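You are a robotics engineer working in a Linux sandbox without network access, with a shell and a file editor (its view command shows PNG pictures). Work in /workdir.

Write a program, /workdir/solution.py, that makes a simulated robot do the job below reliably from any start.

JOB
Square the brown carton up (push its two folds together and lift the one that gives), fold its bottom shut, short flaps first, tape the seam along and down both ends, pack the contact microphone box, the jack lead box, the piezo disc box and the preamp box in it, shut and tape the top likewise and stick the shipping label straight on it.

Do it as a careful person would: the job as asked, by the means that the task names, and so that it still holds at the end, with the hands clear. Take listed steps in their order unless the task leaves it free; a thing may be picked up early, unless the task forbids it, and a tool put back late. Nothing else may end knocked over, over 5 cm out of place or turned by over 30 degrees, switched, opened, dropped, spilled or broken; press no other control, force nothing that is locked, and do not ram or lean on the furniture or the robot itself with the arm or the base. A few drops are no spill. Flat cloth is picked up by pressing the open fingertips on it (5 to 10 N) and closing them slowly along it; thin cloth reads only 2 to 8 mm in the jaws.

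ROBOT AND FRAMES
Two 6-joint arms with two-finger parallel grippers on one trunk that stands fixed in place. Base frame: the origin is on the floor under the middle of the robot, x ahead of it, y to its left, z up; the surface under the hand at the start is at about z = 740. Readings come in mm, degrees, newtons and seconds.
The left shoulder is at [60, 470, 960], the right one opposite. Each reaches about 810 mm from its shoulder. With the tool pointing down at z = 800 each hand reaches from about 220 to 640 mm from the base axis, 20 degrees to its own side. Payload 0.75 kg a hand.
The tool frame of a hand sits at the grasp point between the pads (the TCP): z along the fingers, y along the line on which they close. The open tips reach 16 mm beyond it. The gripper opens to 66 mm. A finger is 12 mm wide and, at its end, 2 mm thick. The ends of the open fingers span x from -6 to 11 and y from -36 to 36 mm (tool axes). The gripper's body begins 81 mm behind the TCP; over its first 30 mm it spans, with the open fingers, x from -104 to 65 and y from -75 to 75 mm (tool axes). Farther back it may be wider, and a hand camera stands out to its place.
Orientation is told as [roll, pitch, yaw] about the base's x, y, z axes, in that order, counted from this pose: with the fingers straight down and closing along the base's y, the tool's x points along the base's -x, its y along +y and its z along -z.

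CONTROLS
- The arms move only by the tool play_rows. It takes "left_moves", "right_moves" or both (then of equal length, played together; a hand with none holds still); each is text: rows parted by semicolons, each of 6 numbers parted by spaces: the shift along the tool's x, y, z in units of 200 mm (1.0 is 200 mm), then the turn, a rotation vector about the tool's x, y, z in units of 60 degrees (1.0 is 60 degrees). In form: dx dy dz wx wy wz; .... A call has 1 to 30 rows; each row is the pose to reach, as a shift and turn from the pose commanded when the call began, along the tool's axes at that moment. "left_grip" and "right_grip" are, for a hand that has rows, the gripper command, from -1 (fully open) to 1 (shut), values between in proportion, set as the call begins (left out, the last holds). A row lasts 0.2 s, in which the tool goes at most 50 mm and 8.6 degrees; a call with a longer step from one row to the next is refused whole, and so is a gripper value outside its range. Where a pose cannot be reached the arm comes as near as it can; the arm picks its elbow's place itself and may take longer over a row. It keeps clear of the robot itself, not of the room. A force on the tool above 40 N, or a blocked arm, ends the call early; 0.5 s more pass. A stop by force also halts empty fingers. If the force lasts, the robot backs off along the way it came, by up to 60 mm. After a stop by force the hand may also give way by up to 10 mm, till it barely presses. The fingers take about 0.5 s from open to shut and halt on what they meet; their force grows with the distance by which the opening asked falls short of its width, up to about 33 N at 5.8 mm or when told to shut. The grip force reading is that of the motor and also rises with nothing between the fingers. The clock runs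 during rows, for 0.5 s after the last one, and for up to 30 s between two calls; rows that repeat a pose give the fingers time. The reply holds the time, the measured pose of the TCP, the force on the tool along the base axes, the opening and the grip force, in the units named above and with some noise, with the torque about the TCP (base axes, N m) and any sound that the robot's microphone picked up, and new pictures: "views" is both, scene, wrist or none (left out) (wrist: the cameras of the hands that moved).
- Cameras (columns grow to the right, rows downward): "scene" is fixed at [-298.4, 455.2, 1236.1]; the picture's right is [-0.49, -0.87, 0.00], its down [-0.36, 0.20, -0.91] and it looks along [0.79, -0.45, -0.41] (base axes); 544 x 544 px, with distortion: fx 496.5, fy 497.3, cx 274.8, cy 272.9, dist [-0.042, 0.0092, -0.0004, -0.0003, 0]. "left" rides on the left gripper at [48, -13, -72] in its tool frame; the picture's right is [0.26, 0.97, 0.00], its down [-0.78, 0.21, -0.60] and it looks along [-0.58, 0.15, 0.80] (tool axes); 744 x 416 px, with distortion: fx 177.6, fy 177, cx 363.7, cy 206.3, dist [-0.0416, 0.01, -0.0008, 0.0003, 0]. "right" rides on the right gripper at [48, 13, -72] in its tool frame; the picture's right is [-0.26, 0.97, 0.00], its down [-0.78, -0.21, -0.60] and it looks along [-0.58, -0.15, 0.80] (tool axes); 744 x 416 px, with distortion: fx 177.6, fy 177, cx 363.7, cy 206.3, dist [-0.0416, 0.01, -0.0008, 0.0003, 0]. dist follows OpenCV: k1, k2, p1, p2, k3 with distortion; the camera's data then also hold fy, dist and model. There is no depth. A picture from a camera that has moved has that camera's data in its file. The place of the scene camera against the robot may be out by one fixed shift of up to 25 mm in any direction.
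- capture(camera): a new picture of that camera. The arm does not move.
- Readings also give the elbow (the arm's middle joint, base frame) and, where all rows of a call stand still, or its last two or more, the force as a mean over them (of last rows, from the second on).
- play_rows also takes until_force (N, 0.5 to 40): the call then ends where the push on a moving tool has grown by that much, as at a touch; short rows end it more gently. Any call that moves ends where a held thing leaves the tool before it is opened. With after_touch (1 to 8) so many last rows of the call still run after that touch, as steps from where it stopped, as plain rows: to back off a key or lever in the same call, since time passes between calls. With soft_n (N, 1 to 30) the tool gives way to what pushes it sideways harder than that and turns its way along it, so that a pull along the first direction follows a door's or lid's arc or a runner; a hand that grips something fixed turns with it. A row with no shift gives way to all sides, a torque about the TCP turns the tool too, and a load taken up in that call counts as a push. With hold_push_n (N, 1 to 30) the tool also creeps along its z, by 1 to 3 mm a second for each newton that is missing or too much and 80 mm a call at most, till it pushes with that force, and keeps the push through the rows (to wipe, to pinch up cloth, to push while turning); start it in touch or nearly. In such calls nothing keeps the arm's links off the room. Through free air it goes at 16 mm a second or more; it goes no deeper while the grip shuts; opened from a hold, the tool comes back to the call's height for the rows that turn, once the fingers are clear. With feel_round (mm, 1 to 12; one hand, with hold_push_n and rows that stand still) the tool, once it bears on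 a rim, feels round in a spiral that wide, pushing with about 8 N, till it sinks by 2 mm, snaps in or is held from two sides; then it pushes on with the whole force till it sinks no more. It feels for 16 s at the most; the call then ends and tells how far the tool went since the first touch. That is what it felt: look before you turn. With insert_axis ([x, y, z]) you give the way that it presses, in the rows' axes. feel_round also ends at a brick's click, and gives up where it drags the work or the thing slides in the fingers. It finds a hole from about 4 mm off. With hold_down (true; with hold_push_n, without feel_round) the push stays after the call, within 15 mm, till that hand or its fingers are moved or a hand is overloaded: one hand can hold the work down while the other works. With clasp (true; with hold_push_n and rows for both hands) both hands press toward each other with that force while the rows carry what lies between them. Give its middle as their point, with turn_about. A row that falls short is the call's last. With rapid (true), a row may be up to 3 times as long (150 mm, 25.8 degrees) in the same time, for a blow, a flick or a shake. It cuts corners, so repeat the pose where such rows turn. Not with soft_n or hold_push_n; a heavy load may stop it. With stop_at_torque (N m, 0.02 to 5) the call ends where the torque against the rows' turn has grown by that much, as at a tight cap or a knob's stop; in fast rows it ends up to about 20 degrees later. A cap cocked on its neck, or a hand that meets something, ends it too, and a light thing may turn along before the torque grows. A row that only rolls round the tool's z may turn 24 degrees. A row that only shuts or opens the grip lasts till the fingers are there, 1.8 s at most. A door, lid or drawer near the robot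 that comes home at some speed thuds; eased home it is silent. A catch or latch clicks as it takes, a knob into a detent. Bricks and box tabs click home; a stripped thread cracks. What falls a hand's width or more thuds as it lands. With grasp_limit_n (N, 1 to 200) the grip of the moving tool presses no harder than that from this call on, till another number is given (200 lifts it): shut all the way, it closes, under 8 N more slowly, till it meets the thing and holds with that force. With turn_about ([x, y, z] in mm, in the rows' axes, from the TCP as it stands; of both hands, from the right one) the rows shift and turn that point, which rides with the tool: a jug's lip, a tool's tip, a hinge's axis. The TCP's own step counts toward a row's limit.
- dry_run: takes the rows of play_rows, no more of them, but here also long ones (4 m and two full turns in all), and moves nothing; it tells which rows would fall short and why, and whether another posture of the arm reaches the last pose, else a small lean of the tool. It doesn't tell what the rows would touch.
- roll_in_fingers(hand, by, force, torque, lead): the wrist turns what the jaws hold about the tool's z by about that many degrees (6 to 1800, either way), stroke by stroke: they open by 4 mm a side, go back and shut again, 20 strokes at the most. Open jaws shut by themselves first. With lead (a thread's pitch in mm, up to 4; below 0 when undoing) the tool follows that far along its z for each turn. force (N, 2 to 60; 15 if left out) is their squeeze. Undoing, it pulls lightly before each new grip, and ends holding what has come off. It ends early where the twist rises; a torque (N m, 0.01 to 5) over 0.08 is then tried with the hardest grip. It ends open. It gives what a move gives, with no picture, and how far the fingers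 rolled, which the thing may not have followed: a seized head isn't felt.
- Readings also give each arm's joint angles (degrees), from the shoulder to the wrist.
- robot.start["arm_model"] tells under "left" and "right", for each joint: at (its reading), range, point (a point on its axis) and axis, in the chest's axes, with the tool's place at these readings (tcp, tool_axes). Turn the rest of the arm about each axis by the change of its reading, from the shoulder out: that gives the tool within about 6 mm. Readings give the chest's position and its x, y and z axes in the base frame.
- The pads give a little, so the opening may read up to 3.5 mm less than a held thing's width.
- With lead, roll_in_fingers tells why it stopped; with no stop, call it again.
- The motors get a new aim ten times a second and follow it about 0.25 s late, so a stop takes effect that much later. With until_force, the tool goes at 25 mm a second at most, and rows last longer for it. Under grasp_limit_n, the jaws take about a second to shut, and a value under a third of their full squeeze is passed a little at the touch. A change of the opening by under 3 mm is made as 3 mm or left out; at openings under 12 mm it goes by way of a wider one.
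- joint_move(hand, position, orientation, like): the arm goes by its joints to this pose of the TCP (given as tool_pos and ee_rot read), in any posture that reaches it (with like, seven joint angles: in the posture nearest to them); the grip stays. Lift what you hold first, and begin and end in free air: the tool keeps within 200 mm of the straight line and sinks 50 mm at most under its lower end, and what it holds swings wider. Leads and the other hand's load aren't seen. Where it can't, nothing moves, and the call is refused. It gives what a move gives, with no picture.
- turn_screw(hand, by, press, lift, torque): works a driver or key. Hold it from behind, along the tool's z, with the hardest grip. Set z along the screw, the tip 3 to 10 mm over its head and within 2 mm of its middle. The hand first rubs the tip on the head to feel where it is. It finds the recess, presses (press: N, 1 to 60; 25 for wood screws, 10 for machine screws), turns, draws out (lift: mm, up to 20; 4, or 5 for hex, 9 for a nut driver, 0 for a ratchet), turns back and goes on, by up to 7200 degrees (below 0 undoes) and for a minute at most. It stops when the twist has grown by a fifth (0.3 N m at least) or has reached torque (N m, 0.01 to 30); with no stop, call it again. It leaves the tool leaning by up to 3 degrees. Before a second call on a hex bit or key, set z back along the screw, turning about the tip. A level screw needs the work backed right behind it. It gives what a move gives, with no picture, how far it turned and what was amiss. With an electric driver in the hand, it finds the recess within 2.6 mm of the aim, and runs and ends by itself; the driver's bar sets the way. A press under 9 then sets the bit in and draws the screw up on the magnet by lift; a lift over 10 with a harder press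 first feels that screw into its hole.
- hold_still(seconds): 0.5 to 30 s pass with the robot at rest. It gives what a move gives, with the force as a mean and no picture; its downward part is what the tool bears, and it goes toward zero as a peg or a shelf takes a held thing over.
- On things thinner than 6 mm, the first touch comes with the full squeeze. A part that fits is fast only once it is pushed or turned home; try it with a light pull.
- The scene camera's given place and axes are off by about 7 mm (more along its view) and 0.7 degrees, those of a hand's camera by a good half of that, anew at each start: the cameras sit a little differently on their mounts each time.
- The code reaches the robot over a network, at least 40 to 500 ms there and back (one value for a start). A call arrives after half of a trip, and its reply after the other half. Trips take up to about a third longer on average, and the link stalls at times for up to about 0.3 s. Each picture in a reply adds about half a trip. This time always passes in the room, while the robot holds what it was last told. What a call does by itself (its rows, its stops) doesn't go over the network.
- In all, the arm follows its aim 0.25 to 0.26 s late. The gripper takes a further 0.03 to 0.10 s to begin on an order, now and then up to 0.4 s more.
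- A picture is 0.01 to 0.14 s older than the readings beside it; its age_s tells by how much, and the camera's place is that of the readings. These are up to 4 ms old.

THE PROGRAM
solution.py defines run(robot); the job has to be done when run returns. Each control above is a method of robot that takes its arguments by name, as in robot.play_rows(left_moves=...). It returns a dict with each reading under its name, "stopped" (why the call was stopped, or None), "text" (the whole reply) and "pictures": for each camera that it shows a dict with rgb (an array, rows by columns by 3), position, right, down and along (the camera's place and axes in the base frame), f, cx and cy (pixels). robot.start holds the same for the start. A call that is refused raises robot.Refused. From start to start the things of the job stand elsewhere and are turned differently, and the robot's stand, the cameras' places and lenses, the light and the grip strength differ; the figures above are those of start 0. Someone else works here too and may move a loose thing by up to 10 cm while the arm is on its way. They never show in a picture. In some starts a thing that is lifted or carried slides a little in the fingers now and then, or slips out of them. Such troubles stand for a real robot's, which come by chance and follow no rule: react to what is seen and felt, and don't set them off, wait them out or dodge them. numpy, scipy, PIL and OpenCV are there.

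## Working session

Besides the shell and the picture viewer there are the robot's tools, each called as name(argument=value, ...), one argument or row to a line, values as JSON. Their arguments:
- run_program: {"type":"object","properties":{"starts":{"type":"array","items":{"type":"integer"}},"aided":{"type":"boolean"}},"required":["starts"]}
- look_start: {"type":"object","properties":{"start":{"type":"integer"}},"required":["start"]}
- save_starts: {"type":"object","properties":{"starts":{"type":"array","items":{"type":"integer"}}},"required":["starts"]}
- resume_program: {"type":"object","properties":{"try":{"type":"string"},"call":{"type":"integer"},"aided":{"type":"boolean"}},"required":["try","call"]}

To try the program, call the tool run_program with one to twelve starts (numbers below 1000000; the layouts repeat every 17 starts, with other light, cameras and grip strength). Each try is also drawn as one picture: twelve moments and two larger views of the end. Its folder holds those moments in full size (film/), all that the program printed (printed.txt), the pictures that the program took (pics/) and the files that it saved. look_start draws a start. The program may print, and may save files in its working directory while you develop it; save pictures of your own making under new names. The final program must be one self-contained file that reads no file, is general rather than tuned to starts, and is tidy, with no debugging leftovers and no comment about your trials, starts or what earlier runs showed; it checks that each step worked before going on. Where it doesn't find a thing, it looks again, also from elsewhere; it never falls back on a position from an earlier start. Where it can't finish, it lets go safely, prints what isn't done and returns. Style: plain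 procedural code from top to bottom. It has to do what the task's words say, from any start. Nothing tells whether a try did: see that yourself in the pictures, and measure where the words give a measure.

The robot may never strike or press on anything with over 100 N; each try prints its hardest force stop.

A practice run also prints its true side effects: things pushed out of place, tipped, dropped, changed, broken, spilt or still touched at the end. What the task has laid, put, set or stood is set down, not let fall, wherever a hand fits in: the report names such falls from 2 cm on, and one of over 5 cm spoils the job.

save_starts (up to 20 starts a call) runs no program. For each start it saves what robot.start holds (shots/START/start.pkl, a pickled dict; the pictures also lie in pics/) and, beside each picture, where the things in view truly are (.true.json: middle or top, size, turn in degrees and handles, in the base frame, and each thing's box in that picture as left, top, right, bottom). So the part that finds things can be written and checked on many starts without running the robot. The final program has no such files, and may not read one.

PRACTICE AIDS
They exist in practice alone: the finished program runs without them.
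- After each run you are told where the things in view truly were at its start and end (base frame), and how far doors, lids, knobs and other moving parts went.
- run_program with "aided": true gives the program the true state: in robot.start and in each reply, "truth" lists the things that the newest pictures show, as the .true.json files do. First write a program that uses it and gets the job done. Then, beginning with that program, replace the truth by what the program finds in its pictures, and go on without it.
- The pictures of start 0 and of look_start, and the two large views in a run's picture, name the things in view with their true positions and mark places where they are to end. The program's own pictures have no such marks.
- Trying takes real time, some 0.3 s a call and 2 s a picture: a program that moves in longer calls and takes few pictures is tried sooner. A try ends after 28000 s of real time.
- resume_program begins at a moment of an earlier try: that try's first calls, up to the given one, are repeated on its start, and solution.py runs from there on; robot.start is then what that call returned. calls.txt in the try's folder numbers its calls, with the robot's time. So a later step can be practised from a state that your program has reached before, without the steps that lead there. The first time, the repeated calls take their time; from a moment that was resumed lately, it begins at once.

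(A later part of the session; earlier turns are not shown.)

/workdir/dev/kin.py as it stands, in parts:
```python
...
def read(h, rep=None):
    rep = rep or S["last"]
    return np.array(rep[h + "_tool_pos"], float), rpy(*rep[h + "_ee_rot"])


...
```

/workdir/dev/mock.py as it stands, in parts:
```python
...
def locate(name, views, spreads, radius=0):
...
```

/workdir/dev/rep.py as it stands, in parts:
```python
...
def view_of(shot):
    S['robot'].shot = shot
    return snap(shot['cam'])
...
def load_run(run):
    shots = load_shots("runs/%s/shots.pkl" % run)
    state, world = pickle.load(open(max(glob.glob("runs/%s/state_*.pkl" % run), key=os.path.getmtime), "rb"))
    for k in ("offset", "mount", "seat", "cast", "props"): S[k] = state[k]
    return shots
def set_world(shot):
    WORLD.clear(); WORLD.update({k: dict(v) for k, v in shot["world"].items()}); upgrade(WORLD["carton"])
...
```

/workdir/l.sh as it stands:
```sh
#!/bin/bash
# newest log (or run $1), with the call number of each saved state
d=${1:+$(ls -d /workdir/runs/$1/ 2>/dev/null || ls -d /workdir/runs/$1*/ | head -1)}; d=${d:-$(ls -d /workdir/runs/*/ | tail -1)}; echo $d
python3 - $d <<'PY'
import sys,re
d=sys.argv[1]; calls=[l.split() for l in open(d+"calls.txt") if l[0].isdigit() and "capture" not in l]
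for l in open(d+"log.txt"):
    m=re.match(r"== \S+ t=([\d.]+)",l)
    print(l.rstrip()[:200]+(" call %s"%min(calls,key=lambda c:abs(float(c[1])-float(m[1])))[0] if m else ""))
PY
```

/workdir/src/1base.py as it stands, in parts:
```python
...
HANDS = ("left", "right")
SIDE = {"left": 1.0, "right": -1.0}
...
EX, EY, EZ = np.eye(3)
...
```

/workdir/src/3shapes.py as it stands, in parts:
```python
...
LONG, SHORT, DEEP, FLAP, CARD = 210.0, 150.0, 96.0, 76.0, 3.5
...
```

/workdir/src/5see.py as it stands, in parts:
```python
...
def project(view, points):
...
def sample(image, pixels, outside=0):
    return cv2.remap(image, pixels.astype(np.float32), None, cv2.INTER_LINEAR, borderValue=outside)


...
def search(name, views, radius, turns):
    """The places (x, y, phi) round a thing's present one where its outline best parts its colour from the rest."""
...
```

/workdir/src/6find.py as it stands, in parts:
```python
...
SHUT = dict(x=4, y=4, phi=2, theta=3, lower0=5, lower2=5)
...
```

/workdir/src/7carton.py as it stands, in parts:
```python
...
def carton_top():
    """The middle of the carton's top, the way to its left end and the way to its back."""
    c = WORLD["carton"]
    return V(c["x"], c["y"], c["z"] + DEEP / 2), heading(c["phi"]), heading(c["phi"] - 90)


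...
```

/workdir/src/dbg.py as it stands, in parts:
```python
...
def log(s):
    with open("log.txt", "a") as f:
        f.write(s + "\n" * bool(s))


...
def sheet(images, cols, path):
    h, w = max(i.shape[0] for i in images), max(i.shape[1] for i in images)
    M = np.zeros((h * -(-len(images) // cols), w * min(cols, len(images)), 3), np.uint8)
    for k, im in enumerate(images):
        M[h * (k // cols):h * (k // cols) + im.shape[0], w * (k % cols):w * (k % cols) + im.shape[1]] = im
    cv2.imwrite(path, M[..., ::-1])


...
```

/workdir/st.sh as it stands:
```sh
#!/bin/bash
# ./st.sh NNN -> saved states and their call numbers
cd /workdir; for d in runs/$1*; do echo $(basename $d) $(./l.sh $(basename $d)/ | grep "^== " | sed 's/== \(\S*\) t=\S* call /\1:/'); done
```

```bash
cd /workdir && cat src/4route.py && cat dev/rep.py && cat r.sh mk.sh && ./st.sh 083
```

```text
# ---------------------------------------------------------------- moves through free air

FINGER_BALLS = V((3, 2, 12, 6), (2, 6, -2, 9), (0, 11, -20, 14), (-6, 15, -48, 16), (18, 15, -52, 16), (2, 14, -70, 18))
HAND_BALLS = V(*[(0, y, -96, 26) for y in (-56, -28, 0, 28, 56)], (-83, 0, -104, 32), (-45, 0, -110, 20),
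               (30, 0, -100, 20), (0, 0, -135, 38), (0, 0, -170, 36), (0, 0, -200, 40))
FIXTURES = [(block(3000, 3000, 100), V(0, 0, TABLE - 50), np.eye(3)), (block(550, 1400, 200), V(-100, 0, 738), np.eye(3)),
            (drum(85, 250), V(60, 470, 920), np.eye(3)), (drum(85, 250), V(60, -470, 920), np.eye(3))]
CLEARANCE = 18


def camera_place(h):
    return V(48, -13 * SIDE[h], -72)


def balls(h, q, width=None):
    """Balls (x, y, z, radius) that cover a hand, what it holds and its arm."""
    elbow, wrist, p, R = chain(h, q)
    finger = FINGER_BALLS + V(0, (opening(h) if width is None else width) / 2, 0, 0)
    hand = np.vstack([finger, finger * V(1, -1, 1, 1), HAND_BALLS, np.r_[camera_place(h), 22], S["held"][h]])
    arm = between([wrist, elbow, shoulder(h)], 6)[:8]
    return np.vstack([np.c_[p + hand[:, :3] @ R.T, hand[:, 3]], np.c_[arm, np.full(len(arm), 42)]])


def obstacles(props=True):
    parts = FIXTURES + S["props"] * props
    return planes(parts + [part for name in WORLD for part in parts_of(name, WORLD[name])])


def gaps(ours, solids):
    """The distance from a set of balls to each of the solids."""
    normals, offsets, firsts = solids
    return (np.maximum.reduceat(ours[:, :3] @ normals.T - offsets, firsts, axis=1) - ours[:, 3:]).min(axis=0)


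def apart(ours, theirs):
    return (np.linalg.norm(ours[:, None, :3] - theirs[:, :3], axis=2) - ours[:, 3:] - theirs[:, 3]).min()


def other(h):
    return HANDS[h == "left"]


def joint_steps(h, a, b):
    poses = [fk(h, a + (b - a) * t) for t in np.linspace(0, 1, 9)]
    pace = 0.7 if len(S["held"][h]) else 1
    return int(max(np.abs(b - a).max() / 8, *(steps(u, v, 36 / 8, 7 / 8) for u, v in zip(poses, poses[1:]))) / pace) + 1


def route(h, goal, width, beside):
    """Joint angles along a free way to the goal, while the other arm stands at `beside`; None if there is none."""
    solids, theirs, start = obstacles(), balls(other(h), beside), S["q"][h]

    def room(q):
        ours = balls(h, q, width)
        return np.r_[gaps(ours, solids), apart(ours, theirs) - 10]

    if room(goal)[-1] < 0:
        return None
    need = np.minimum(np.minimum(room(start), room(goal)), CLEARANCE) - 2
    chance = np.random.default_rng(0)
    for attempt in range(400):
        stops = [start, goal]
        if attempt:
            size = 30 + min(attempt, 200)
            stops[1:1] = [ik(h, shifted(fk(h, q), size * (0.6 * chance.normal(size=3) + V(-0.2, 0.3 * SIDE[h], 1))), q) for q in stops]
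            if any(q is None or q[2] < min(start[2], goal[2], 45) for q in stops):
                continue
            stops[1:3] = [q + chance.normal(size=6) * attempt / 12 for q in stops[1:3]]
        plan = [a + (b - a) * t for a, b in zip(stops, stops[1:]) for t in eased(joint_steps(h, a, b))]
        if all(allowed(h, q) and np.all(room(q) >= need) for q in plan):
            return plan
    return None


def schedule(goals, widths):
    """Plans that bring the arms to their goals, together or else one after the other; None if there are none."""
    if len(goals) == 2:
        plans = {h: route(h, goals[h], widths[h], goals[other(h)]) for h in HANDS}
        if all(plans.values()):
            n = max(map(len, plans.values()))
            plans = {h: [S["q"][h]] + plan + plan[-1:] * (n - len(plan)) for h, plan in plans.items()}
            room = [apart(*(balls(h, plans[h][i], widths[h]) for h in HANDS)) for i in range(n + 1)]
            if min(room) >= min(room[0], room[-1], 2 * CLEARANCE) - 2:
                return [{h: plan[1:] for h, plan in plans.items()}]
    for order in (list(goals), list(goals)[::-1]):
        besides = (S["q"][other(order[0])], goals[order[0]])
        turns = [{h: route(h, goals[h], widths[h], beside)} for h, beside in zip(order, besides)]
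        if all(plan for plans in turns for plan in plans.values()):
            return turns
    return None


def swing(goals, grips=None):
    """Take one or both arms through free air to the given joint angles."""
    grips = grips or {}
    if any(q is None for q in goals.values()):
        raise Failed("an arm has no posture for the next step")
    widths = {h: max(opening(h), grips.get(h, 0)) for h in HANDS}
    for attempt in range(3):
        for h in goals:
            if not S["anchored"][h]:
                anchor(h)
            S["trim"][h], S["push"][h] = np.zeros(6), ZERO
        turns = schedule(goals, widths)
        for h in HANDS:
            if turns is None and len(goals) == 2:
                for plans in schedule({h: parked(h)}, widths) or []:
                    drive(plans)
                turns = schedule(goals, widths)
        if turns is None:
            raise Failed("there is no free way for the arms")
        if all(drive(plans, {h: grips[h] for h in plans if h in grips}) for plans in turns):
            return
    raise Failed("an arm is stopped on its way")


def reach(paths, grips=None):
    """Swing to the first pose of each path, in a posture that serves the whole path."""
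    swing({h: posture(h, path) for h, path in paths.items()}, grips)


def viewpoint(h, beside, target, distance, azimuth=0, elevation=70, roll=0):
    """Joint angles for a look at the target, from as near the wanted direction as the arm can get.

    The azimuth counts from the arm's shoulder toward the far side of the table. The other arm stands at `beside`.
    """
    home, solids, theirs = bearing(shoulder(h) - target), obstacles(), balls(other(h), beside, 66)
    for lower, share, more in ((a, b, c) for b in (1, 0.5, 0) for c in (0, 50, 100) for a in range(0, 36, 5)):
        up = elevation - lower
        away = heading(home - SIDE[h] * azimuth * share) * cosd(up) + EZ * sind(up)
        R = frame(-away, heading(home) - 0.5 * EZ) @ about_z(roll * SIDE[h] * share) @ frame(V(-0.22, 0.06 * SIDE[h], 1), EX).T
        q = posture(h, [(target + (distance + more) * away - R @ camera_place(h), R)])
        if q is not None and q[2] > 35:
            ours = balls(h, q, 66)
            if gaps(ours, solids).min() > CLEARANCE and apart(ours, theirs) > 50:
                return q
    return None


def turn_to(views):
    """Bring the hands' cameras to their views, each given by the arguments of viewpoint."""
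    goals = {}
    for h, view in views.items():
        q = viewpoint(h, goals.get(other(h), parked(other(h)) if other(h) in views else S["q"][other(h)]), *view)
        goals[h] = parked(h) if q is None else q
    swing(goals)


def parked(h):
    return branches(h, (V(340, 330 * SIDE[h], 1000), frame(-EZ, -EX)))[0]


"""Replay saved shots through snap()."""
import glob, sys, os
os.chdir('/workdir')
for f in sorted(glob.glob('src/[1-9]*.py')) + ['src/dbg.py']: exec(compile(open(f).read(), f, 'exec'))
np.set_printoptions(precision=1, suppress=True, linewidth=200)
def to_rpy(R): return Rotation.from_matrix(R @ DOWNWARD).as_euler("xyz", degrees=True)
def reply_of(shot):
    r = dict(time_s=shot.get('t', 0), pictures={shot['cam']: shot['pic']}, truth=shot['truth'])
    for h in HANDS:
        p, R = fk(h, shot['motors'][h])
        r.update({h + "_tool_pos": p, h + "_ee_rot": to_rpy(R), h + "_joint angles": np.insert(shot['motors'][h], 2, 0), h + "_grip_width": shot['width'][h]})
    return r
class Replay:
    def __init__(s, shots): s.start = reply_of(shots[0])
    def capture(s, camera):
        S['last'] = reply_of(s.shot); return dict(pictures=S['last']['pictures'], truth=s.shot['truth'])
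def view_of(shot):
    S['robot'].shot = shot
    return snap(shot['cam'])
def load_shots(path):
    shots = pickle.load(open(path, 'rb'))
    for x in shots:
        if x['pic']['rgb'].ndim == 1: x['pic']['rgb'] = cv2.imdecode(x['pic']['rgb'], -1)
    begin(Replay(shots)); return shots
def truths(shots):
    return {t['name']: t for s in shots for t in s['truth'] or []}
def calib(shots, views):
    c = WORLD["carton"] = dict(x=450, y=-20, z=0, phi=90, theta=2, tilt=0, lower=0, upper0=0, upper1=0, upper2=0, upper3=0)
    c['x'], c['y'], c['phi'] = search("carton", views[:1], 200, range(-20, 21, 10))[0]
    unk = [(c,'x',15),(c,'y',15),(c,'phi',5)]
    refine(["carton"], views[:1], unk, (3,2,1))
    unk += [(S['offset'][h], i, sp) for h in HANDS for i, sp in enumerate((1,.5,.5,3,2,3))] + [(S['mount'][h], i, sp) for h in HANDS for i, sp in enumerate((4,4,4,.3,.3,.3))] + [(S['mount']['scene'], i, sp) for i, sp in enumerate((12,12,12,.7,.7,.7))]
    refine(["carton"], views[:1]+views[3:], unk, (6,4,3,2))
    for v in views: mask(v)
    refine(["carton"], views[:1]+views[3:], unk, (1,1,1))
    return unk
def crop(view, name, half=70, zoom=3):
    im = overlay(view, [name], zoom); u = project(view, edge_points(parts_of(name, WORLD[name]))).mean(0)
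    return cv2.getRectSubPix(im, (2*half*zoom, 2*half*zoom), tuple(float(v) for v in u*zoom))

def load_run(run):
    shots = load_shots("runs/%s/shots.pkl" % run)
    state, world = pickle.load(open(max(glob.glob("runs/%s/state_*.pkl" % run), key=os.path.getmtime), "rb"))
    for k in ("offset", "mount", "seat", "cast", "props"): S[k] = state[k]
    return shots
def set_world(shot):
    WORLD.clear(); WORLD.update({k: dict(v) for k, v in shot["world"].items()}); upgrade(WORLD["carton"])
def carton_truth(shots):
    """middle, phi of the long walls, theta"""
    W = {k.replace("brown carton", "").strip(): v for k, v in truths(shots).items() if k.startswith("brown carton")}
    for a, b in (("", "back wall"), ("left wall", "right wall")):
        if a in W and b in W: return (V(*W[a]["centre"]) + W[b]["centre"]) / 2, W[""]["yaw"] % 180 if "" in W else np.nan
report = lambda *a: None
#!/bin/bash
# ./r.sh 'python statements' [dev files] -> builds a solution that loads whichever saved state fits the resumed moment (its name is in `tag`)
cd /workdir; python3 -c 'import sys; print("JOBTEXT = %r" % sys.argv[1])' "$1" > dev/fr.py; shift; ./mk.sh "$@" fr.py fb.py
#!/bin/bash
# dev build: ./mk.sh [extra dev files]; the numbered src files, dbg.py, then the extras
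cd /workdir/src && cat [1-9]*.py dbg.py $(for f in "$@"; do echo ../dev/$f; done) > ../solution.py && python3 -m py_compile ../solution.py
083_start11 s0:1 s1:45 spread:60 s2:79
083_start13 s0:1 s1:45 spread:57 s2:76 s3:92 s4:110 shut:149 gun:163 taped:175 shut+:238 gun+:255 taped+:265 shut++:313 gun++:329 taped++:405 s5:422 flipped:441
083_start4 s0:1 s1:47 spread:62 s2:81 s3:97 s4:114 shut:147 gun:162 taped:241 shut+:267 gun+:278 taped+:356 shut++:383 gun++:396 taped++:474 shut+++:499 gun+++:514 taped+++:596 shut++++:621 gun++++:632 taped++++:713 shut+++++:740 gun+++++:754 taped+++++:832 shut++++++:859 gun++++++:871 taped++++++:949
083_start7 s0:1 s1:47 spread:59 spread+:94 s2:113 s3:128 s4:166 shut:195 gun:209 taped:287 s5:306 flipped:324 s6:346 con:377 jac:406 pie:438 pre:466 s7:470 s8:500 shut+:507 gun+:519 taped+:569 shut++:606 gun++:618 taped++:660
```

```bash
cd /workdir && cat src/dbg.py | head -130; ./l.sh 083_start11 | cut -c1-260
```

```text
# ---------------------------------------------------------------- dev only
import json, pickle, glob, os, time


def log(s):
    with open("log.txt", "a") as f:
        f.write(s + "\n" * bool(s))


def after_call(rows):
    rep = S["last"]
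    extra = [l for l in rep["text"].split("\n") if not l.startswith(("time_s", "left_", "right_", "chest", "truth", "picture", "scene", "heard: rip", "heard: snap")) and "joints allow" not in l]
    extra = [l for l in extra if l and not l.startswith("stops so far")]
    if extra:
        log("   !! %.1f " % rep["time_s"] + " / ".join(extra)[:130])


def show(tag="", hands=HANDS):
    r = S["last"]
    s = "%s t=%.1f" % (tag, r["time_s"])
    for h in hands:
        p = where(h)[0]
        s += " | %s %s off %s F %s w %.1f" % (h[0], np.round(p).astype(int).tolist(), np.round(p - aim(h)[0]).astype(int).tolist(), np.round(r[h + "_ft_force"]).astype(int).tolist(), r[h + "_grip_width"])
    log(s.replace(", ", ","))


def keep_shot(camera, r):
    S.setdefault("shots", []).append(dict(cam=camera, pic=r["pictures"][camera], motors={h: motors(h) for h in HANDS}, width={h: opening(h) for h in HANDS}, truth=r.get("truth"), t=S["last"]["time_s"], world={k: dict(v) for k, v in WORLD.items()}))


def overlay(view, names, zoom=1):
    im = np.clip(view["rgb"], 0, 255)
    im = np.where((view["free"] < 300)[..., None], 0.6 * im + V(60, 0, 60), im).astype(np.uint8)
    im = cv2.resize(im, None, fx=zoom, fy=zoom, interpolation=cv2.INTER_CUBIC)
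    for name in names:
        ids, pixels, out, ends = contour(name, view)
        if len(ids):
            good = edges_near(name, view, pixels, out, 1, 2)[1].max(axis=1) > 0.15
            for p, e, g in zip(pixels, ends, good):
                cv2.circle(im, tuple(int(round(v)) for v in ((p + 0.5) * zoom - 0.5) * 16), 14 + 6 * zoom, ((0, 255, 0) if g else (255, 0, 0)) if e else ((0, 255, 255) if g else (0, 0, 255)), -1, cv2.LINE_AA, 4)
    return im


def sheet(images, cols, path):
    h, w = max(i.shape[0] for i in images), max(i.shape[1] for i in images)
    M = np.zeros((h * -(-len(images) // cols), w * min(cols, len(images)), 3), np.uint8)
    for k, im in enumerate(images):
        M[h * (k // cols):h * (k // cols) + im.shape[0], w * (k % cols):w * (k % cols) + im.shape[1]] = im
    cv2.imwrite(path, M[..., ::-1])


TRUE_NAMES = {"gun": "red tape gun", "label": "shipping label"}


def true_carton(T):
    W = {k.replace("brown carton", "").strip(): v for k, v in T.items() if k.startswith("brown carton")}
    s = ""
    for a, b in (("", "back wall"), ("left wall", "right wall")):
        if a in W and b in W:
            s = "%s" % np.round((V(*W[a]["centre"]) + W[b]["centre"]) / 2).astype(int).tolist()
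    if "" in W: s += " yaw %.0f tilt %.0f" % (W[""]["yaw"], W[""]["tilt"])
    if "left wall" in W and "right wall" in W: s += " phi %.0f" % bearing(V(*W["left wall"]["centre"]) - W["right wall"]["centre"])
    th = [W[k]["now"] for k in ("left wall", "right wall") if k in W]
    s += " th %s" % ("%.0f" % th[0] if th else "?")
    for end in ("bottom", "top"):
        s += " %s " % end[0] + "/".join("%.0f" % W[k]["now"] if k in W else "?" for k in ("%s %s flap" % (side, end) for side in ("back", "left", "front", "right")))
    return s.replace(", ", ",")


def truth_now(n):
    return {t["name"]: t for shot in S.get("shots", [])[-n:] for t in shot["truth"] or []}


def report(name, views, share, tries):
    T, t = truth_now(len(views)), WORLD[name]
    s = "  see#%d %s %.2f%s [%.0f,%.0f,%.0f] phi %.0f" % (len(S["shots"]), name[:6], share, "*" * (tries > 1), t["x"], t["y"], t["z"], t["phi"])
    if name == "carton":
        s += " th %.0f " % t["theta"] + "/".join("%.0f" % t["upper%d" % i] for i in range(4)) + " || " + true_carton(T)
    elif TRUE_NAMES.get(name, name) in T:
        tr = T[TRUE_NAMES.get(name, name)]
        p, R = pose_of(t)
        s += " tilt %.0f || err %s yaw %.0f tilt %s" % (np.degrees(np.arccos(R[2, 2])), np.round(p + R @ V(45, 17.5, 0) * (name == "gun") - tr["centre"]).astype(int).tolist(), wrap(t["phi"] - tr["yaw"] - 90 * (name != "gun"), 180), tr["tilt"])
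    log(s)
    if name == "carton" or share < 0.7 or S.get("draw"):
        sheet([overlay(v, [name]) for v in views[-3:]], 3, "see_%03d_%s.jpg" % (len(S["shots"]), name[:3]))


def true_roller(tag, top, u, cam="scene"):
    r = S["robot"].capture(camera=cam); T = {t["name"]: t for t in r.get("truth") or []}
    p, R = where("right"); C = np.column_stack([u, np.cross(u, EZ), EZ])
    s = "  %s read %s F %s w %.1f" % (tag, (C.T @ (p + R @ S["contact"]["right"] - top)).round().astype(int).tolist(), (C.T @ S["last"]["right_ft_force"]).round().astype(int).tolist(), opening("right"))
    if "red tape gun" in T:
        g, hd = V(*T["red tape gun"]["centre"]), V(*T["red tape gun"]["handles"][0])
        a = unit(g - hd); z = R @ S["grasp"]["right"][1][:, 2]; z = unit(z - a * (z @ a)); x = spin(-9.94 * z) @ a
        s += " true %s lean %.0f tip %.0f" % ((C.T @ (g + 141.5 * x - 50.5 * np.cross(z, x) - top)).round().astype(int).tolist(), np.degrees(np.arctan2(-x @ u, -x[2])), np.degrees(np.arcsin(z[2])))
    for k, o in (("brown carton left wall", 106.75 * u), ("brown carton", -76.75 * C[:, 1])):
        if k in T: s += " c %s" % (C.T @ (T[k]["centre"] - o - top))[:2].round().astype(int).tolist(); break
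    s += " L%s" % (C.T @ lag("left")).round().astype(int).tolist()
    log(s.replace(", ", ",") + " " + S["heard"].replace("heard: ", "").replace("rip, ", "r").replace("rip", "r")[S.get("told", 0):]); S["told"] = len(S["heard"].replace("heard: ", "").replace("rip, ", "r").replace("rip", "r"))


def save_state(tag):
    state = {k: v for k, v in S.items() if k not in ("robot", "shots", "last")}; state["saved"] = S["last"]["time_s"]
    while os.path.exists("state_%s.pkl" % tag): tag += "+"
    pickle.dump((state, WORLD), open("state_%s.pkl" % tag, "wb"))
    log("== %s t=%.1f" % (tag, S["last"]["time_s"]))


def load_state(robot, run, tag):
    state, world = pickle.load(open("/workdir/runs/%s/state_%s.pkl" % (run, tag), "rb"))
    S.update(state, robot=robot, last=robot.start, shots=[])
    assert abs(state.get("saved", robot.start["time_s"]) - robot.start["time_s"]) < 0.25, state["saved"]
    WORLD.update(world); S.setdefault("grasp", {}); WORLD["carton"].setdefault("sway", 0)
    if int(run[:3]) <= 60: S["props"][0] = (LEAFLET, S["props"][0][1] - 335 * EX, np.eye(3))
    if int(run[:3]) <= 60: WORLD["gun"].update(zip("xy", pose_of(WORLD["gun"])[0] - pose_of(WORLD["gun"])[1] @ V(80.5, 24.8, 0)))


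def dump_shots():
    shots = S.get("shots", [])
    for shot in shots:
        if shot["pic"] is not None and shot["pic"]["rgb"].ndim == 3:
            shot["pic"] = dict(shot["pic"], rgb=cv2.imencode(".png", shot["pic"]["rgb"])[1].ravel())
    pickle.dump(shots, open("shots.pkl", "wb"))


def guarded(job):
    import traceback
    try:
        job()
    except Exception:
/workdir/runs/083_start11/
== s0 t=0.0 call 1
  see#1 carton 0.96* [434,-92,0] phi 91 th 2 0/0/0/0 || [425,-90,746] yaw -90 tilt 0 th 2 b 0/0/0/? t 0/?/?/?
  see#26 contac 0.77* [572,292,768] phi -55 tilt 3 || err [3, 3, 1] yaw 1 tilt 0
  see#26 jack l 0.87* [402,318,766] phi -9 tilt 2 || err [3, 2, 1] yaw 0 tilt 0
  see#26 piezo  0.86* [534,167,767] phi -79 tilt 2 || err [2, 3, 4] yaw 1 tilt 0
  see#26 preamp 0.96 [402,232,768] phi 23 tilt 1 || err [3, 2, 2] yaw 0 tilt 0
  see#26 gun 0.83 [400,-387,769] phi 10 tilt 0 || err [6, 3, 0] yaw 0 tilt 0
  see#26 label 0.95 [432,-525,815] phi -6 tilt 0 || err [4, 2, 0] yaw 1 tilt 0
== s1 t=107.0 call 45
lane -30 room 10
  see#29 carton 0.93 [429,-88,0] phi 90 th 2 0/0/0/0 || [424,-90,746] yaw -90 tilt 0 phi 90 th 2 b 0/0/0/-0 t ?/0/?/-0
pushed 359.7 t=126.2 | l [404,102,759] off [5,2,1] F [-3,24,9] w 0.0 | r [406,-272,758] off [7,2,2] F [-5,-25,4] w 0.0
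lifted 350.7 t=130.2 | l [405,101,760] off [6,1,2] F [-1,15,9] w 0.0 | r [408,-256,822] off [8,3,5] F [1,-12,-2] w 0.0
== spread t=139.6 call 60
  see#32 carton 0.95 [430,-84,0] phi 90 th 21 0/0/0/0 || [426,-86,770] yaw -90 tilt 0 phi 89 th 21 b 0/0/0/0 t 0/0/0/?
room 21
  see#34 carton 0.93 [429,-85,0] phi 89 th 22 0/0/0/0 || [426,-85,770] yaw -90 tilt 0 th 21 b 0/0/0/0 t 0/0/0/?
in t=163.2 | l [340,331,999] off [0,1,-1] F [3,-2,1] w 0.0 | r [333,-85,807] off [-1,-1,-1] F [-4,-4,3] w 62.0
shut t=166.1 | l [340,331,1000] off [0,1,0] F [4,-2,0] w 0.0 | r [335,-84,847] off [1,0,1] F [4,4,-7] w 2.6
stood t=173.0 | l [340,332,1001] off [0,2,1] F [2,-2,-1] w 0.0 | r [421,-63,984] off [3,-1,6] F [2,0,6] w 2.4
  see#37 carton 0.83 [422,-44,865] phi 86 th 22 -7/5/0/-0 || [416,-47,864] yaw -94 tilt 90 phi 85 th 21 b -8/-0/0/-0 t ?/?/1/1
== s2 t=189.1 call 79
FAILED in squaring it up: an arm has no posture for the next step
```

```bash
cd /workdir && ./l.sh 083_start7 | sed -n '/== s5/,/== s6/p' | cut -c1-230; ./l.sh 083_start7 | sed -n '/== s7/,/== shut+ /p' | cut -c1-230; cat dev/c5.py; cat dev/mock.py | head -80
```

```text
== s5 t=558.4 call 306
  room l 14 preamp0 step 3/56 ball 5 at [340, 260, 831] | r 15 gun1 step 4/47 ball 5 at [424, -299, 831]
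  see#93 carton 0.83 [385,-32,866] phi 140 th 92 90/92/90/92 || [384,-34,864] yaw -40 tilt 90 phi 140 th 92 b 90/91/90/90 t ?/-1/2/1
clasp 6 t=578.7 | l [351,81,845] off [-2,-2,-1] F [-9,16,3] w 66.0 | r [418,-151,847] off [5,-6,0] F [1,-12,1] w 66.0
up 5 t=580.9 | l [374,97,915] off [-3,-4,-1] F [-3,8,-6] w 66.0 | r [428,-138,916] off [5,-8,0] F [5,-10,-6] w 66.0
rolled -3 t=590.1 | l [385,101,973] off [3,-1,1] F [-5,13,1] w 66.0 | r [410,-130,969] off [-8,1,-3] F [-8,-12,0] w 66.0
  see#96 carton 0.91 [381,-12,790] phi 79 th 88 -1/-3/71/1 || [380,-14,790] yaw -101 tilt 90 phi 79 th 92 b ?/90/?/90 t -0/-1/1/1
== flipped t=610.5 call 324
  see#99 carton 0.84 [381,-13,789] phi 79 th 88 -1/1/12/1 || [380,-14,790] yaw -101 tilt 90 phi 79 th 92 b 90/?/?/90 t -0/-1/1/1
pinch t=635.0 | l [465,21,904] off [0,-1,1] F [4,-4,2] w 2.3 | r [295,-49,902] off [0,-2,-1] F [1,1,6] w 2.5
   !! 654.3 stopped in row 13 (left hand): the held thing left the tool; the commanded pose is now the measured one
  see#102 carton 0.86 [386,-33,790] phi 114 th 88 -37/-0/-46/-2 || [386,-34,790] yaw -66 tilt 90 phi 114 th 92 b 90/90/?/90 t -44/-1/-35/1
== s6 t=660.8 call 346
== s7 t=890.8 call 470
room 18
  see#148 carton 0.88 [384,-34,790] phi 115 th 88 94/0/-6/3 || [384,-35,790] yaw -65 tilt 90 phi 115 th 92 b 90/90/90/90 t -44/-1/-35/1
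creased t=911.5 | l [341,56,819] off [0,-2,2] F [-2,3,6] w 20.4 | r [434,-132,819] off [6,-4,2] F [5,2,0] w 20.5
  see#151 carton 0.87 [384,-32,791] phi 137 th 88 92/89/-45/91 || [384,-32,790] yaw -43 tilt 90 phi 137 th 92 b 90/90/90/90 t -44/89/-35/90
room 18
  see#154 carton 0.86 [385,-30,790] phi 137 th 88 -32/89/-46/90 || [384,-32,790] yaw -43 tilt 90 phi 137 th 92 b 90/90/90/90 t -44/89/-35/90
creased t=950.9 | l [308,37,815] off [-2,-1,-2] F [-1,0,2] w 18.2 | r [463,-107,818] off [4,-6,1] F [10,6,0] w 18.1
  see#157 carton 0.85 [384,-31,791] phi 137 th 88 87/94/92/94 || [383,-32,790] yaw -43 tilt 90 phi 137 th 92 b 90/90/90/90 t -44/94/-35/94
== s8 t=965.5 call 500
  see#159 carton 0.72* [383,-28,791] phi 137 th 88 87/94/92/94 || [383,-32,790] yaw -43 tilt 90 phi 137 th 92 b 90/90/90/? t -44/94/-35/94
== shut+ t=975.9 call 507
"""joint margins of each step as a function of the carton's place"""
import sys; args = sys.argv[1:]; sys.argv = sys.argv[:1]
exec(open("/workdir/dev/mock.py").read().split('if __name__')[0])
import copy
rec = {}
_play = play
def play(paths, grips=None, **o):
    for h, path in paths.items():
        plan = follow(h, path, S["q"][h])
        if plan:
            Q = np.array(plan); m = np.minimum(Q - LIMITS[:, 0], LIMITS[:, 1] - Q); i = np.unravel_index(m.argmin(), m.shape)
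            rec[h] = min(rec.get(h, (99, 0)), (round(m.min()), int(i[1])))
    return _play(paths, grips, **o)
robot = Mock(0); begin(robot); prepare(); W0 = copy.deepcopy(WORLD)
def trial(step, z, x, y, phi, **more):
    global PLACE
    WORLD.clear(); WORLD.update(copy.deepcopy(W0)); rec.clear(); S.pop("rest", None)
    for h in HANDS: empty(h); robot.q[h] = parked(h); robot.cmd[h] = fk(h, parked(h))
    S["last"] = robot.rep()
    for h in HANDS: resync(h)
    WORLD["carton"].update(x=x, y=y, z=z, phi=phi, theta=90, tilt=90, **flaps("lower", *[90 * (z < 800)] * 4), **more)
    PLACE = (x, y, phi)
    try: step()
    except Failed as e: return "FAIL"
    return " ".join("%s%d(%d)" % (h[0], *rec[h]) for h in HANDS if h in rec)
def taping(): shut_long_flaps(); rec.clear(); take_gun(); rec.clear(); tape_seam(7.5)
def label(): t = pick_label(); rec.clear(); lay_label(t); press_label()
def packing():
    swing({"left": parked("left")}); turn_to({"right": (middle_of("carton") + 40 * EZ, 330, 0, 45)}); worst = (99, 0)
    for name in BOXES: pick_box(name); rec.clear(); put_box(name); worst = min(worst, rec["left"])
    rec["left"] = worst
shut = dict(upper0=90, upper1=92, upper2=90, upper3=92)
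def first(): WORLD["carton"].update(x=385, y=-25, phi=100); crease_short_flaps(PLACE, 19)
STEPS = [("crease 1", first, 864, {}), ("crease 2", lambda: crease_short_flaps(PLACE, 19), 864, dict(upper1=75, upper3=75)), ("crease b", lambda: crease_short_flaps(PLACE, 19), 864, {}), ("long b", shut_long_flaps, 864, {}), ("tape b", taping, 864, {}), ("flip", lambda: cradle((380, -12, 82), True), 864, shut), ("move b", lambda: cradle((383, -30, 139), False), 864, shut), ("move t", lambda: cradle((383, -30, 139), False), 790, shut), ("hold", hold_long_flaps, 790, shut),
         ("spread", lambda: spread_long_flaps(PLACE), 790, {}), ("pack", packing, 790, dict(upper0=-50, upper2=-50)), ("crease t", lambda: crease_short_flaps(PLACE, 19), 790, dict(upper0=-50, upper2=-50)),
         ("long t", shut_long_flaps, 790, dict(upper0=-50, upper2=-50)), ("tape t", taping, 790, {}), ("label", label, 790, shut)]
import io, contextlib
for x, y in eval(args[0]):
    print("==", x, y, args[1])
    for name, step, z, more in STEPS:
        out = io.StringIO()
        with contextlib.redirect_stdout(out): res = [trial(step, z, x, y, phi, **more) for phi in eval(args[1])]
        print("%-9s" % name, " | ".join("%-14s" % r for r in res), "near!" * ("hands within" in out.getvalue()))
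"""Kinematic dry run of solution.py: python3 mock.py START"""
import sys, os, pickle, glob, json, numpy as np
os.makedirs("/tmp/mock", exist_ok=True); os.chdir("/tmp/mock")
for f in glob.glob("*"):
    if os.path.isfile(f): os.remove(f)
exec(open("/workdir/solution.py").read())
def to_rpy(R): return Rotation.from_matrix(R @ DOWNWARD).as_euler("xyz", degrees=True)
def true_things(s):
    T = {}
    for c in ("scene", "left", "right"):
        for t in json.load(open(f"/workdir/shots/{s}/pics/000_{c}.true.json"))["things"]: T[t["name"]] = t
    return T
class Mock:
    class Refused(Exception): pass
    def __init__(s, start):
        st = pickle.load(open("/workdir/shots/%s/start.pkl" % start, "rb"))
        s.q = {h: np.array(st[h + "_joint angles"], float)[[0, 1, 3, 4, 5, 6]] for h in HANDS}
        s.t, s.w, s.calls = 0, {h: 66.0 for h in HANDS}, 0
        s.cmd = {h: fk(h, s.q[h]) for h in HANDS}
        s.start = dict(s.rep(), truth=list(true_things(start).values())); del s.start["pictures"]
    def rep(s):
        r = dict(time_s=s.t, stopped=None, text="heard: rip", truth=[], pictures={c: None for c in HANDS + ("scene",)})
        for h in HANDS:
            p, R = fk(h, s.q[h])
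            r.update({h + "_tool_pos": p.tolist(), h + "_ee_rot": to_rpy(R).tolist(), h + "_joint angles": np.insert(s.q[h], 2, 0).tolist(),
                      h + "_ft_force": [0, 0, 0], h + "_wrist_torque": [0, 0, 0], h + "_grip_width": s.w[h], h + "_gripper_force": 0})
        return r
    def joint_move(s, hand, **k): s.cmd[hand] = fk(hand, s.q[hand]); return s.rep()
    def play_rows(s, **k):
        s.calls += 1
        rows = {h: np.array([[float(v) for v in r.split()] for r in k[h + "_moves"].split(";")]) for h in HANDS if h + "_moves" in k}
        worst = 1e9; base = dict(s.cmd); n = len(next(iter(rows.values()))); assert n <= 30
        for h in HANDS:
            if h + "_grip" in k: assert h in rows; s.w[h] = max(3, 33 * (1 - k[h + "_grip"]))
        for i in range(n):
            for h, R in rows.items():
                p0, R0 = base[h]
                pose = (p0 + R0 @ R[i, :3] * 200, R0 @ spin(R[i, 3:] * 60))
                mm, deg = norm(pose[0] - s.cmd[h][0]), angle_between(pose[1], s.cmd[h][1])
                if mm > 50 or deg > 8.6: print("call", s.calls, h, "row", i, "too long", round(mm), round(deg, 1))
                s.cmd[h] = pose
                q = min((s.q[h] + wrap(b - s.q[h]) for b in branches(h, pose)), key=lambda b: np.abs(b - s.q[h]).sum(), default=None)
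                if q is None: print("call", s.calls, h, "row", i, "out of reach")
                else: s.q[h] = q
            worst = min(worst, apart(*(balls(h, s.q[h], s.w[h]) for h in HANDS)))
        if worst < 5: print("call", s.calls, "hands within %.0f" % worst, [f.name + str(f.lineno) for f in __import__("traceback").extract_stack()[-8:-4]])
        s.t += 0.2 * n + 0.6
        return s.rep()
    def hold_still(s, seconds): s.t += seconds; return s.rep()
    def capture(s, camera): return dict(s.rep(), truth=[])
def snap(camera): return dict(camera=camera)
def calibrate():
    T = {t["name"]: t for t in S["robot"].start["truth"]}; S["T"] = T
    X, Y = T["brown carton front top flap"]["centre"][:2]; X -= 86
    WORLD["carton"] = dict(x=X, y=Y - 75, z=0, phi=90, theta=2, tilt=0, **flaps("upper", 0, 0, 0, 0), **flaps("lower", 0, 0, 0, 0))
    swing({h: parked(h) for h in HANDS})
    S["props"] = [None, (LEAFLET, V(X, Y - 75, TABLE), np.eye(3))]
def locate(name, views, spreads, radius=0):
    t, T = WORLD[name], S["T"]
    if "base" not in t and name not in S.setdefault("mocked", ["carton"]):
        S["mocked"].append(name)
        tr = T.get(TRUE_NAMES.get(name, name)); c = WORLD["carton"]
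        if tr is None: tr = dict(centre=[c["x"] + 10, c["y"] + (-275 if name == "gun" else 400), 769], yaw=6)
        t.update(zip("xyz", tr["centre"]), phi=wrap(tr["yaw"] + 90 * (name != "gun"), 180))
        if name == "gun": t.update(zip("xyz", V(*tr["centre"]) - about_z(tr["yaw"]) @ V(45, 17.5, 0)))
    return True
def holds(h, width): return True
def tails_show():
    top, u, v = carton_top()
    turn_to({"right": (top - 108 * u - 40 * EZ, 200, 75, 35), "left": (top + 108 * u - 40 * EZ, 200, 0, 40)})
    return True
_spread = spread_tube
def spread_tube(force):
    _spread(force); WORLD["carton"]["theta"] = 20
def lag(h): return ZERO
def touch_point(h): return aim(h)[0] + aim(h)[1] @ S["contact"][h]
_survey = survey
def survey():
    S["props"][0] = S["props"][1]; _survey()
if __name__ == "__main__":
```

```bash
cd /workdir && sed -n 130,203p src/dbg.py; grep -l "tails" runs/*/log.txt | while read f; do echo $f $(grep "tails" $f | tr -d '\n' | cut -c1-200); done
```

```text
    except Exception:
        log(" | ".join(l.strip() for l in traceback.format_exc().splitlines()[-12:] if "~~" not in l and "^^" not in l and "File" not in l)[-400:])
    dump_shots()




def why(paths, width, *but):
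    names = ["table", "slab", "baseL", "baseR"] + ["prop%d" % i for i in range(len(S["props"]))]
    names += ["%s%d" % (n[:6], i) for n in WORLD if n not in but for i in range(len(parts_of(n, WORLD[n])))]
    solids, out = planes(FIXTURES + things_about(*but)), []
    for h, path in paths.items():
        plan = trace(h, path)
        if not plan:
            out.append("%s unreachable" % h); continue
        g, k, b = min((gaps(balls(h, q, width)[i:i + 1], solids).min(), k, i) for k, q in enumerate(plan) for i in range(2 * len(FINGER_BALLS), len(balls(h, q, width))))
        ball = balls(h, plan[k], width)[b:b + 1]
        out.append("%s %.0f %s step %d/%d ball %d at %s" % (h[0], g, names[gaps(ball, solids).argmin()], k, len(plan), b - 2 * len(FINGER_BALLS), ball[0, :3].round().astype(int).tolist()))
    log("  room " + " | ".join(out))


def peek(tag, cams=("scene", "right")):
    views = [snap(c) for c in cams]
    show(tag); log("     " + true_carton(truth_now(len(cams))))
    S.setdefault("peeks", []).append(np.hstack([cv2.resize(np.clip(v["rgb"], 0, 255).astype(np.uint8)[(slice(150, 400), slice(100, 400)) if v["camera"] == "scene" else (slice(0, 416), slice(122, 622))], (360, 300)) for v in views]))
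    cv2.putText(S["peeks"][-1], tag, (3, 14), 0, 0.5, (255, 255, 0), 1)
    sheet(S["peeks"][-12:], 4 // len(cams), "peek.jpg")


def ends_peek():
    top, u, v = carton_top()
    turn_to({"right": (top - 108 * u - 40 * EZ, 200, 75, 35), "left": (top + 108 * u - 40 * EZ, 200, 0, 40)})
    ends_draw({h: snap(h) for h in HANDS})


def ends_draw(views):
    top, u, v = carton_top()
    ims = []
    for h, s in (("right", -1), ("left", 1)):
        view = views[h]
        a, z = np.meshgrid(np.arange(-90, 90, 0.5), np.arange(10, -110, -0.5))
        ims.append(np.clip(sample(view["rgb"], project(view, top + s * 108.5 * u + a[..., None] * v * -s + z[..., None] * EZ)) * 1.3, 0, 255).astype(np.uint8))
        a, b = np.meshgrid(np.arange(-125, 125, 0.7), np.arange(84, -84, -0.7))
        ims.append(np.clip(sample(view["rgb"], project(view, top + 2 * EZ - a[..., None] * u + b[..., None] * v)), 0, 255).astype(np.uint8))
    S.setdefault("ends", []).extend(ims)
    sheet(S["ends"], 4, "ends.jpg")


def true_label():
    T = {t["name"]: t for c in ("scene", "left") for t in S["robot"].capture(camera=c).get("truth") or []}
    if "shipping label" in T and "brown carton left wall" in T:
        t = T["shipping label"]; top, u, v = carton_top()
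        u = heading(wrap(T["brown carton"]["yaw"] - bearing(u), 180) + bearing(u)) if "brown carton" in T else u
        d = V(*t["centre"]) - T["brown carton left wall"]["centre"] + 106.75 * u
        log("   label along %.0f across %.0f yaw %.0f tilt %s z %s" % (d @ u, d @ np.cross(u, EZ), wrap(t["yaw"] + 90 - bearing(u), 180), t["tilt"], t["foot_top_z"]))


def load_any(robot):
    best = None
    S["last"] = robot.start
    for f in sorted(glob.glob("/workdir/runs/*/state_*.pkl"))[::-1]:
        if int(f.split("/")[3][:3]) < 75: continue
        state, world = pickle.load(open(f, "rb"))
        d = abs(state["saved"] - robot.start["time_s"]) + sum(np.abs(state["q"][h] - state["offset"][h] - motors(h)).sum() for h in HANDS) / 100
        if best is None or d < best[0] - 1e-9: best = (d, f, state, world)
    S.update(best[2], robot=robot, last=robot.start, shots=[]); WORLD.update(best[3])
    upgrade(WORLD["carton"])
    log("loaded %s %.2f" % (best[1][14:], best[0]))
    return best[1].split("state_")[1][:-4]


def upgrade(c):
    if "lower" in c: c.update(flaps("lower", *(c["lower"] + c.get("sway", 0) * V(1, 0, -1, 0)))); del c["lower"]
    return c
runs/077_start3/log.txt tails [0.36 0.08]
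runs/078_start1/log.txt tails [0.01 0.19]
runs/082_start1/log.txt tails [0.35 0.19]
runs/083_start13/log.txt tails [0.32 0.17]
runs/083_start4/log.txt tails [0.37 0.03] tails [0.37 0.02] tails [0.38 0.03] tails [0.37 0.02] tails [0.38 0.03] tails [0.38 0.02] tails [ 0.38 -0. ]
runs/083_start7/log.txt tails [0.33 0.19]
```

```bash
cd /workdir && cat > dev/e1.py <<'EOF'
exec(open("/workdir/dev/rep.py").read())
import re
ims=[]
for run in sys.argv[1:]:
    shots = load_run(run); L = open("runs/%s/log.txt" % run).read().splitlines()
    for n in [int(re.search(r"see#(\d+)", L[i-1])[1]) for i, l in enumerate(L) if "tails" in l][:2]:
        set_world(shots[n-1]); vs = [view_of(s) for s in shots[n-3:n]]
        locate("carton", vs, SHUT); top, u, v = carton_top(); out = []
        for h, view in zip(HANDS, vs):
            across, down = np.meshgrid(np.arange(-70, 70.1, 0.5), np.arange(0, 70, 0.5))
            wall = top + SIDE[h] * (LONG / 2 + CARD) * u + across[..., None] * v - down[..., None] * EZ
            im = sample(view["rgb"], project(view, wall)); ims.append(np.clip(im * 1.2, 0, 255).astype(np.uint8))
            band = (down > 10) & (down < 30)
            med = lambda lo, hi: np.median(im[band & (across > lo) & (across < hi)], axis=0)
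            out.append("%s %s %s %s %s" % (h[0], med(-38, -30).round(), med(-19, -11).round(), med(11, 19).round(), med(30, 38).round()))
        print(run, " | ".join(out))
sheet(ims, 4, "v/m.png")
EOF
python3 dev/e1.py 077_start3 078_start1 082_start1 083_start13 083_start4 083_start7
```

```text
077_start3 l [116.  88.  59.] [124.  74.  24.] [126.  76.  25.] [118.  91.  62.] | r [173. 143. 105.] [189. 150. 107.] [218. 167. 119.] [197. 164. 125.]
078_start1 l [96. 73. 48.] [99. 76. 49.] [101.  77.  51.] [99. 76. 50.] | r [175. 149. 114.] [186. 138.  83.] [195. 144.  89.] [182. 155. 119.]
082_start1 l [97. 74. 50.] [103.  62.  19.] [106.  64.  21.] [100.  77.  52.] | r [174. 148. 113.] [183. 134.  79.] [193. 141.  85.] [181. 153. 118.]
083_start13 l [93. 72. 48.] [100.  61.  20.] [101.  61.  22.] [95. 72. 49.] | r [120.  95.  69.] [130.  87.  50.] [135.  93.  55.] [126. 100.  73.]
083_start4 l [110.  91.  66.] [116.  76.  26.] [118.  77.  28.] [108.  89.  64.] | r [108.  81.  55.] [120.  82.  55.] [129.  93.  67.] [107.  83.  56.]
083_start4 l [103.  85.  62.] [109.  71.  24.] [110.  71.  26.] [101.  83.  60.] | r [105.  79.  54.] [118.  81.  54.] [127.  93.  67.] [105.  81.  55.]
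083_start7 l [111.  85.  56.] [121.  73.  23.] [127.  77.  28.] [116.  89.  58.] | r [161. 127.  91.] [171. 114.  64.] [181. 123.  71.] [175. 140. 103.]
```

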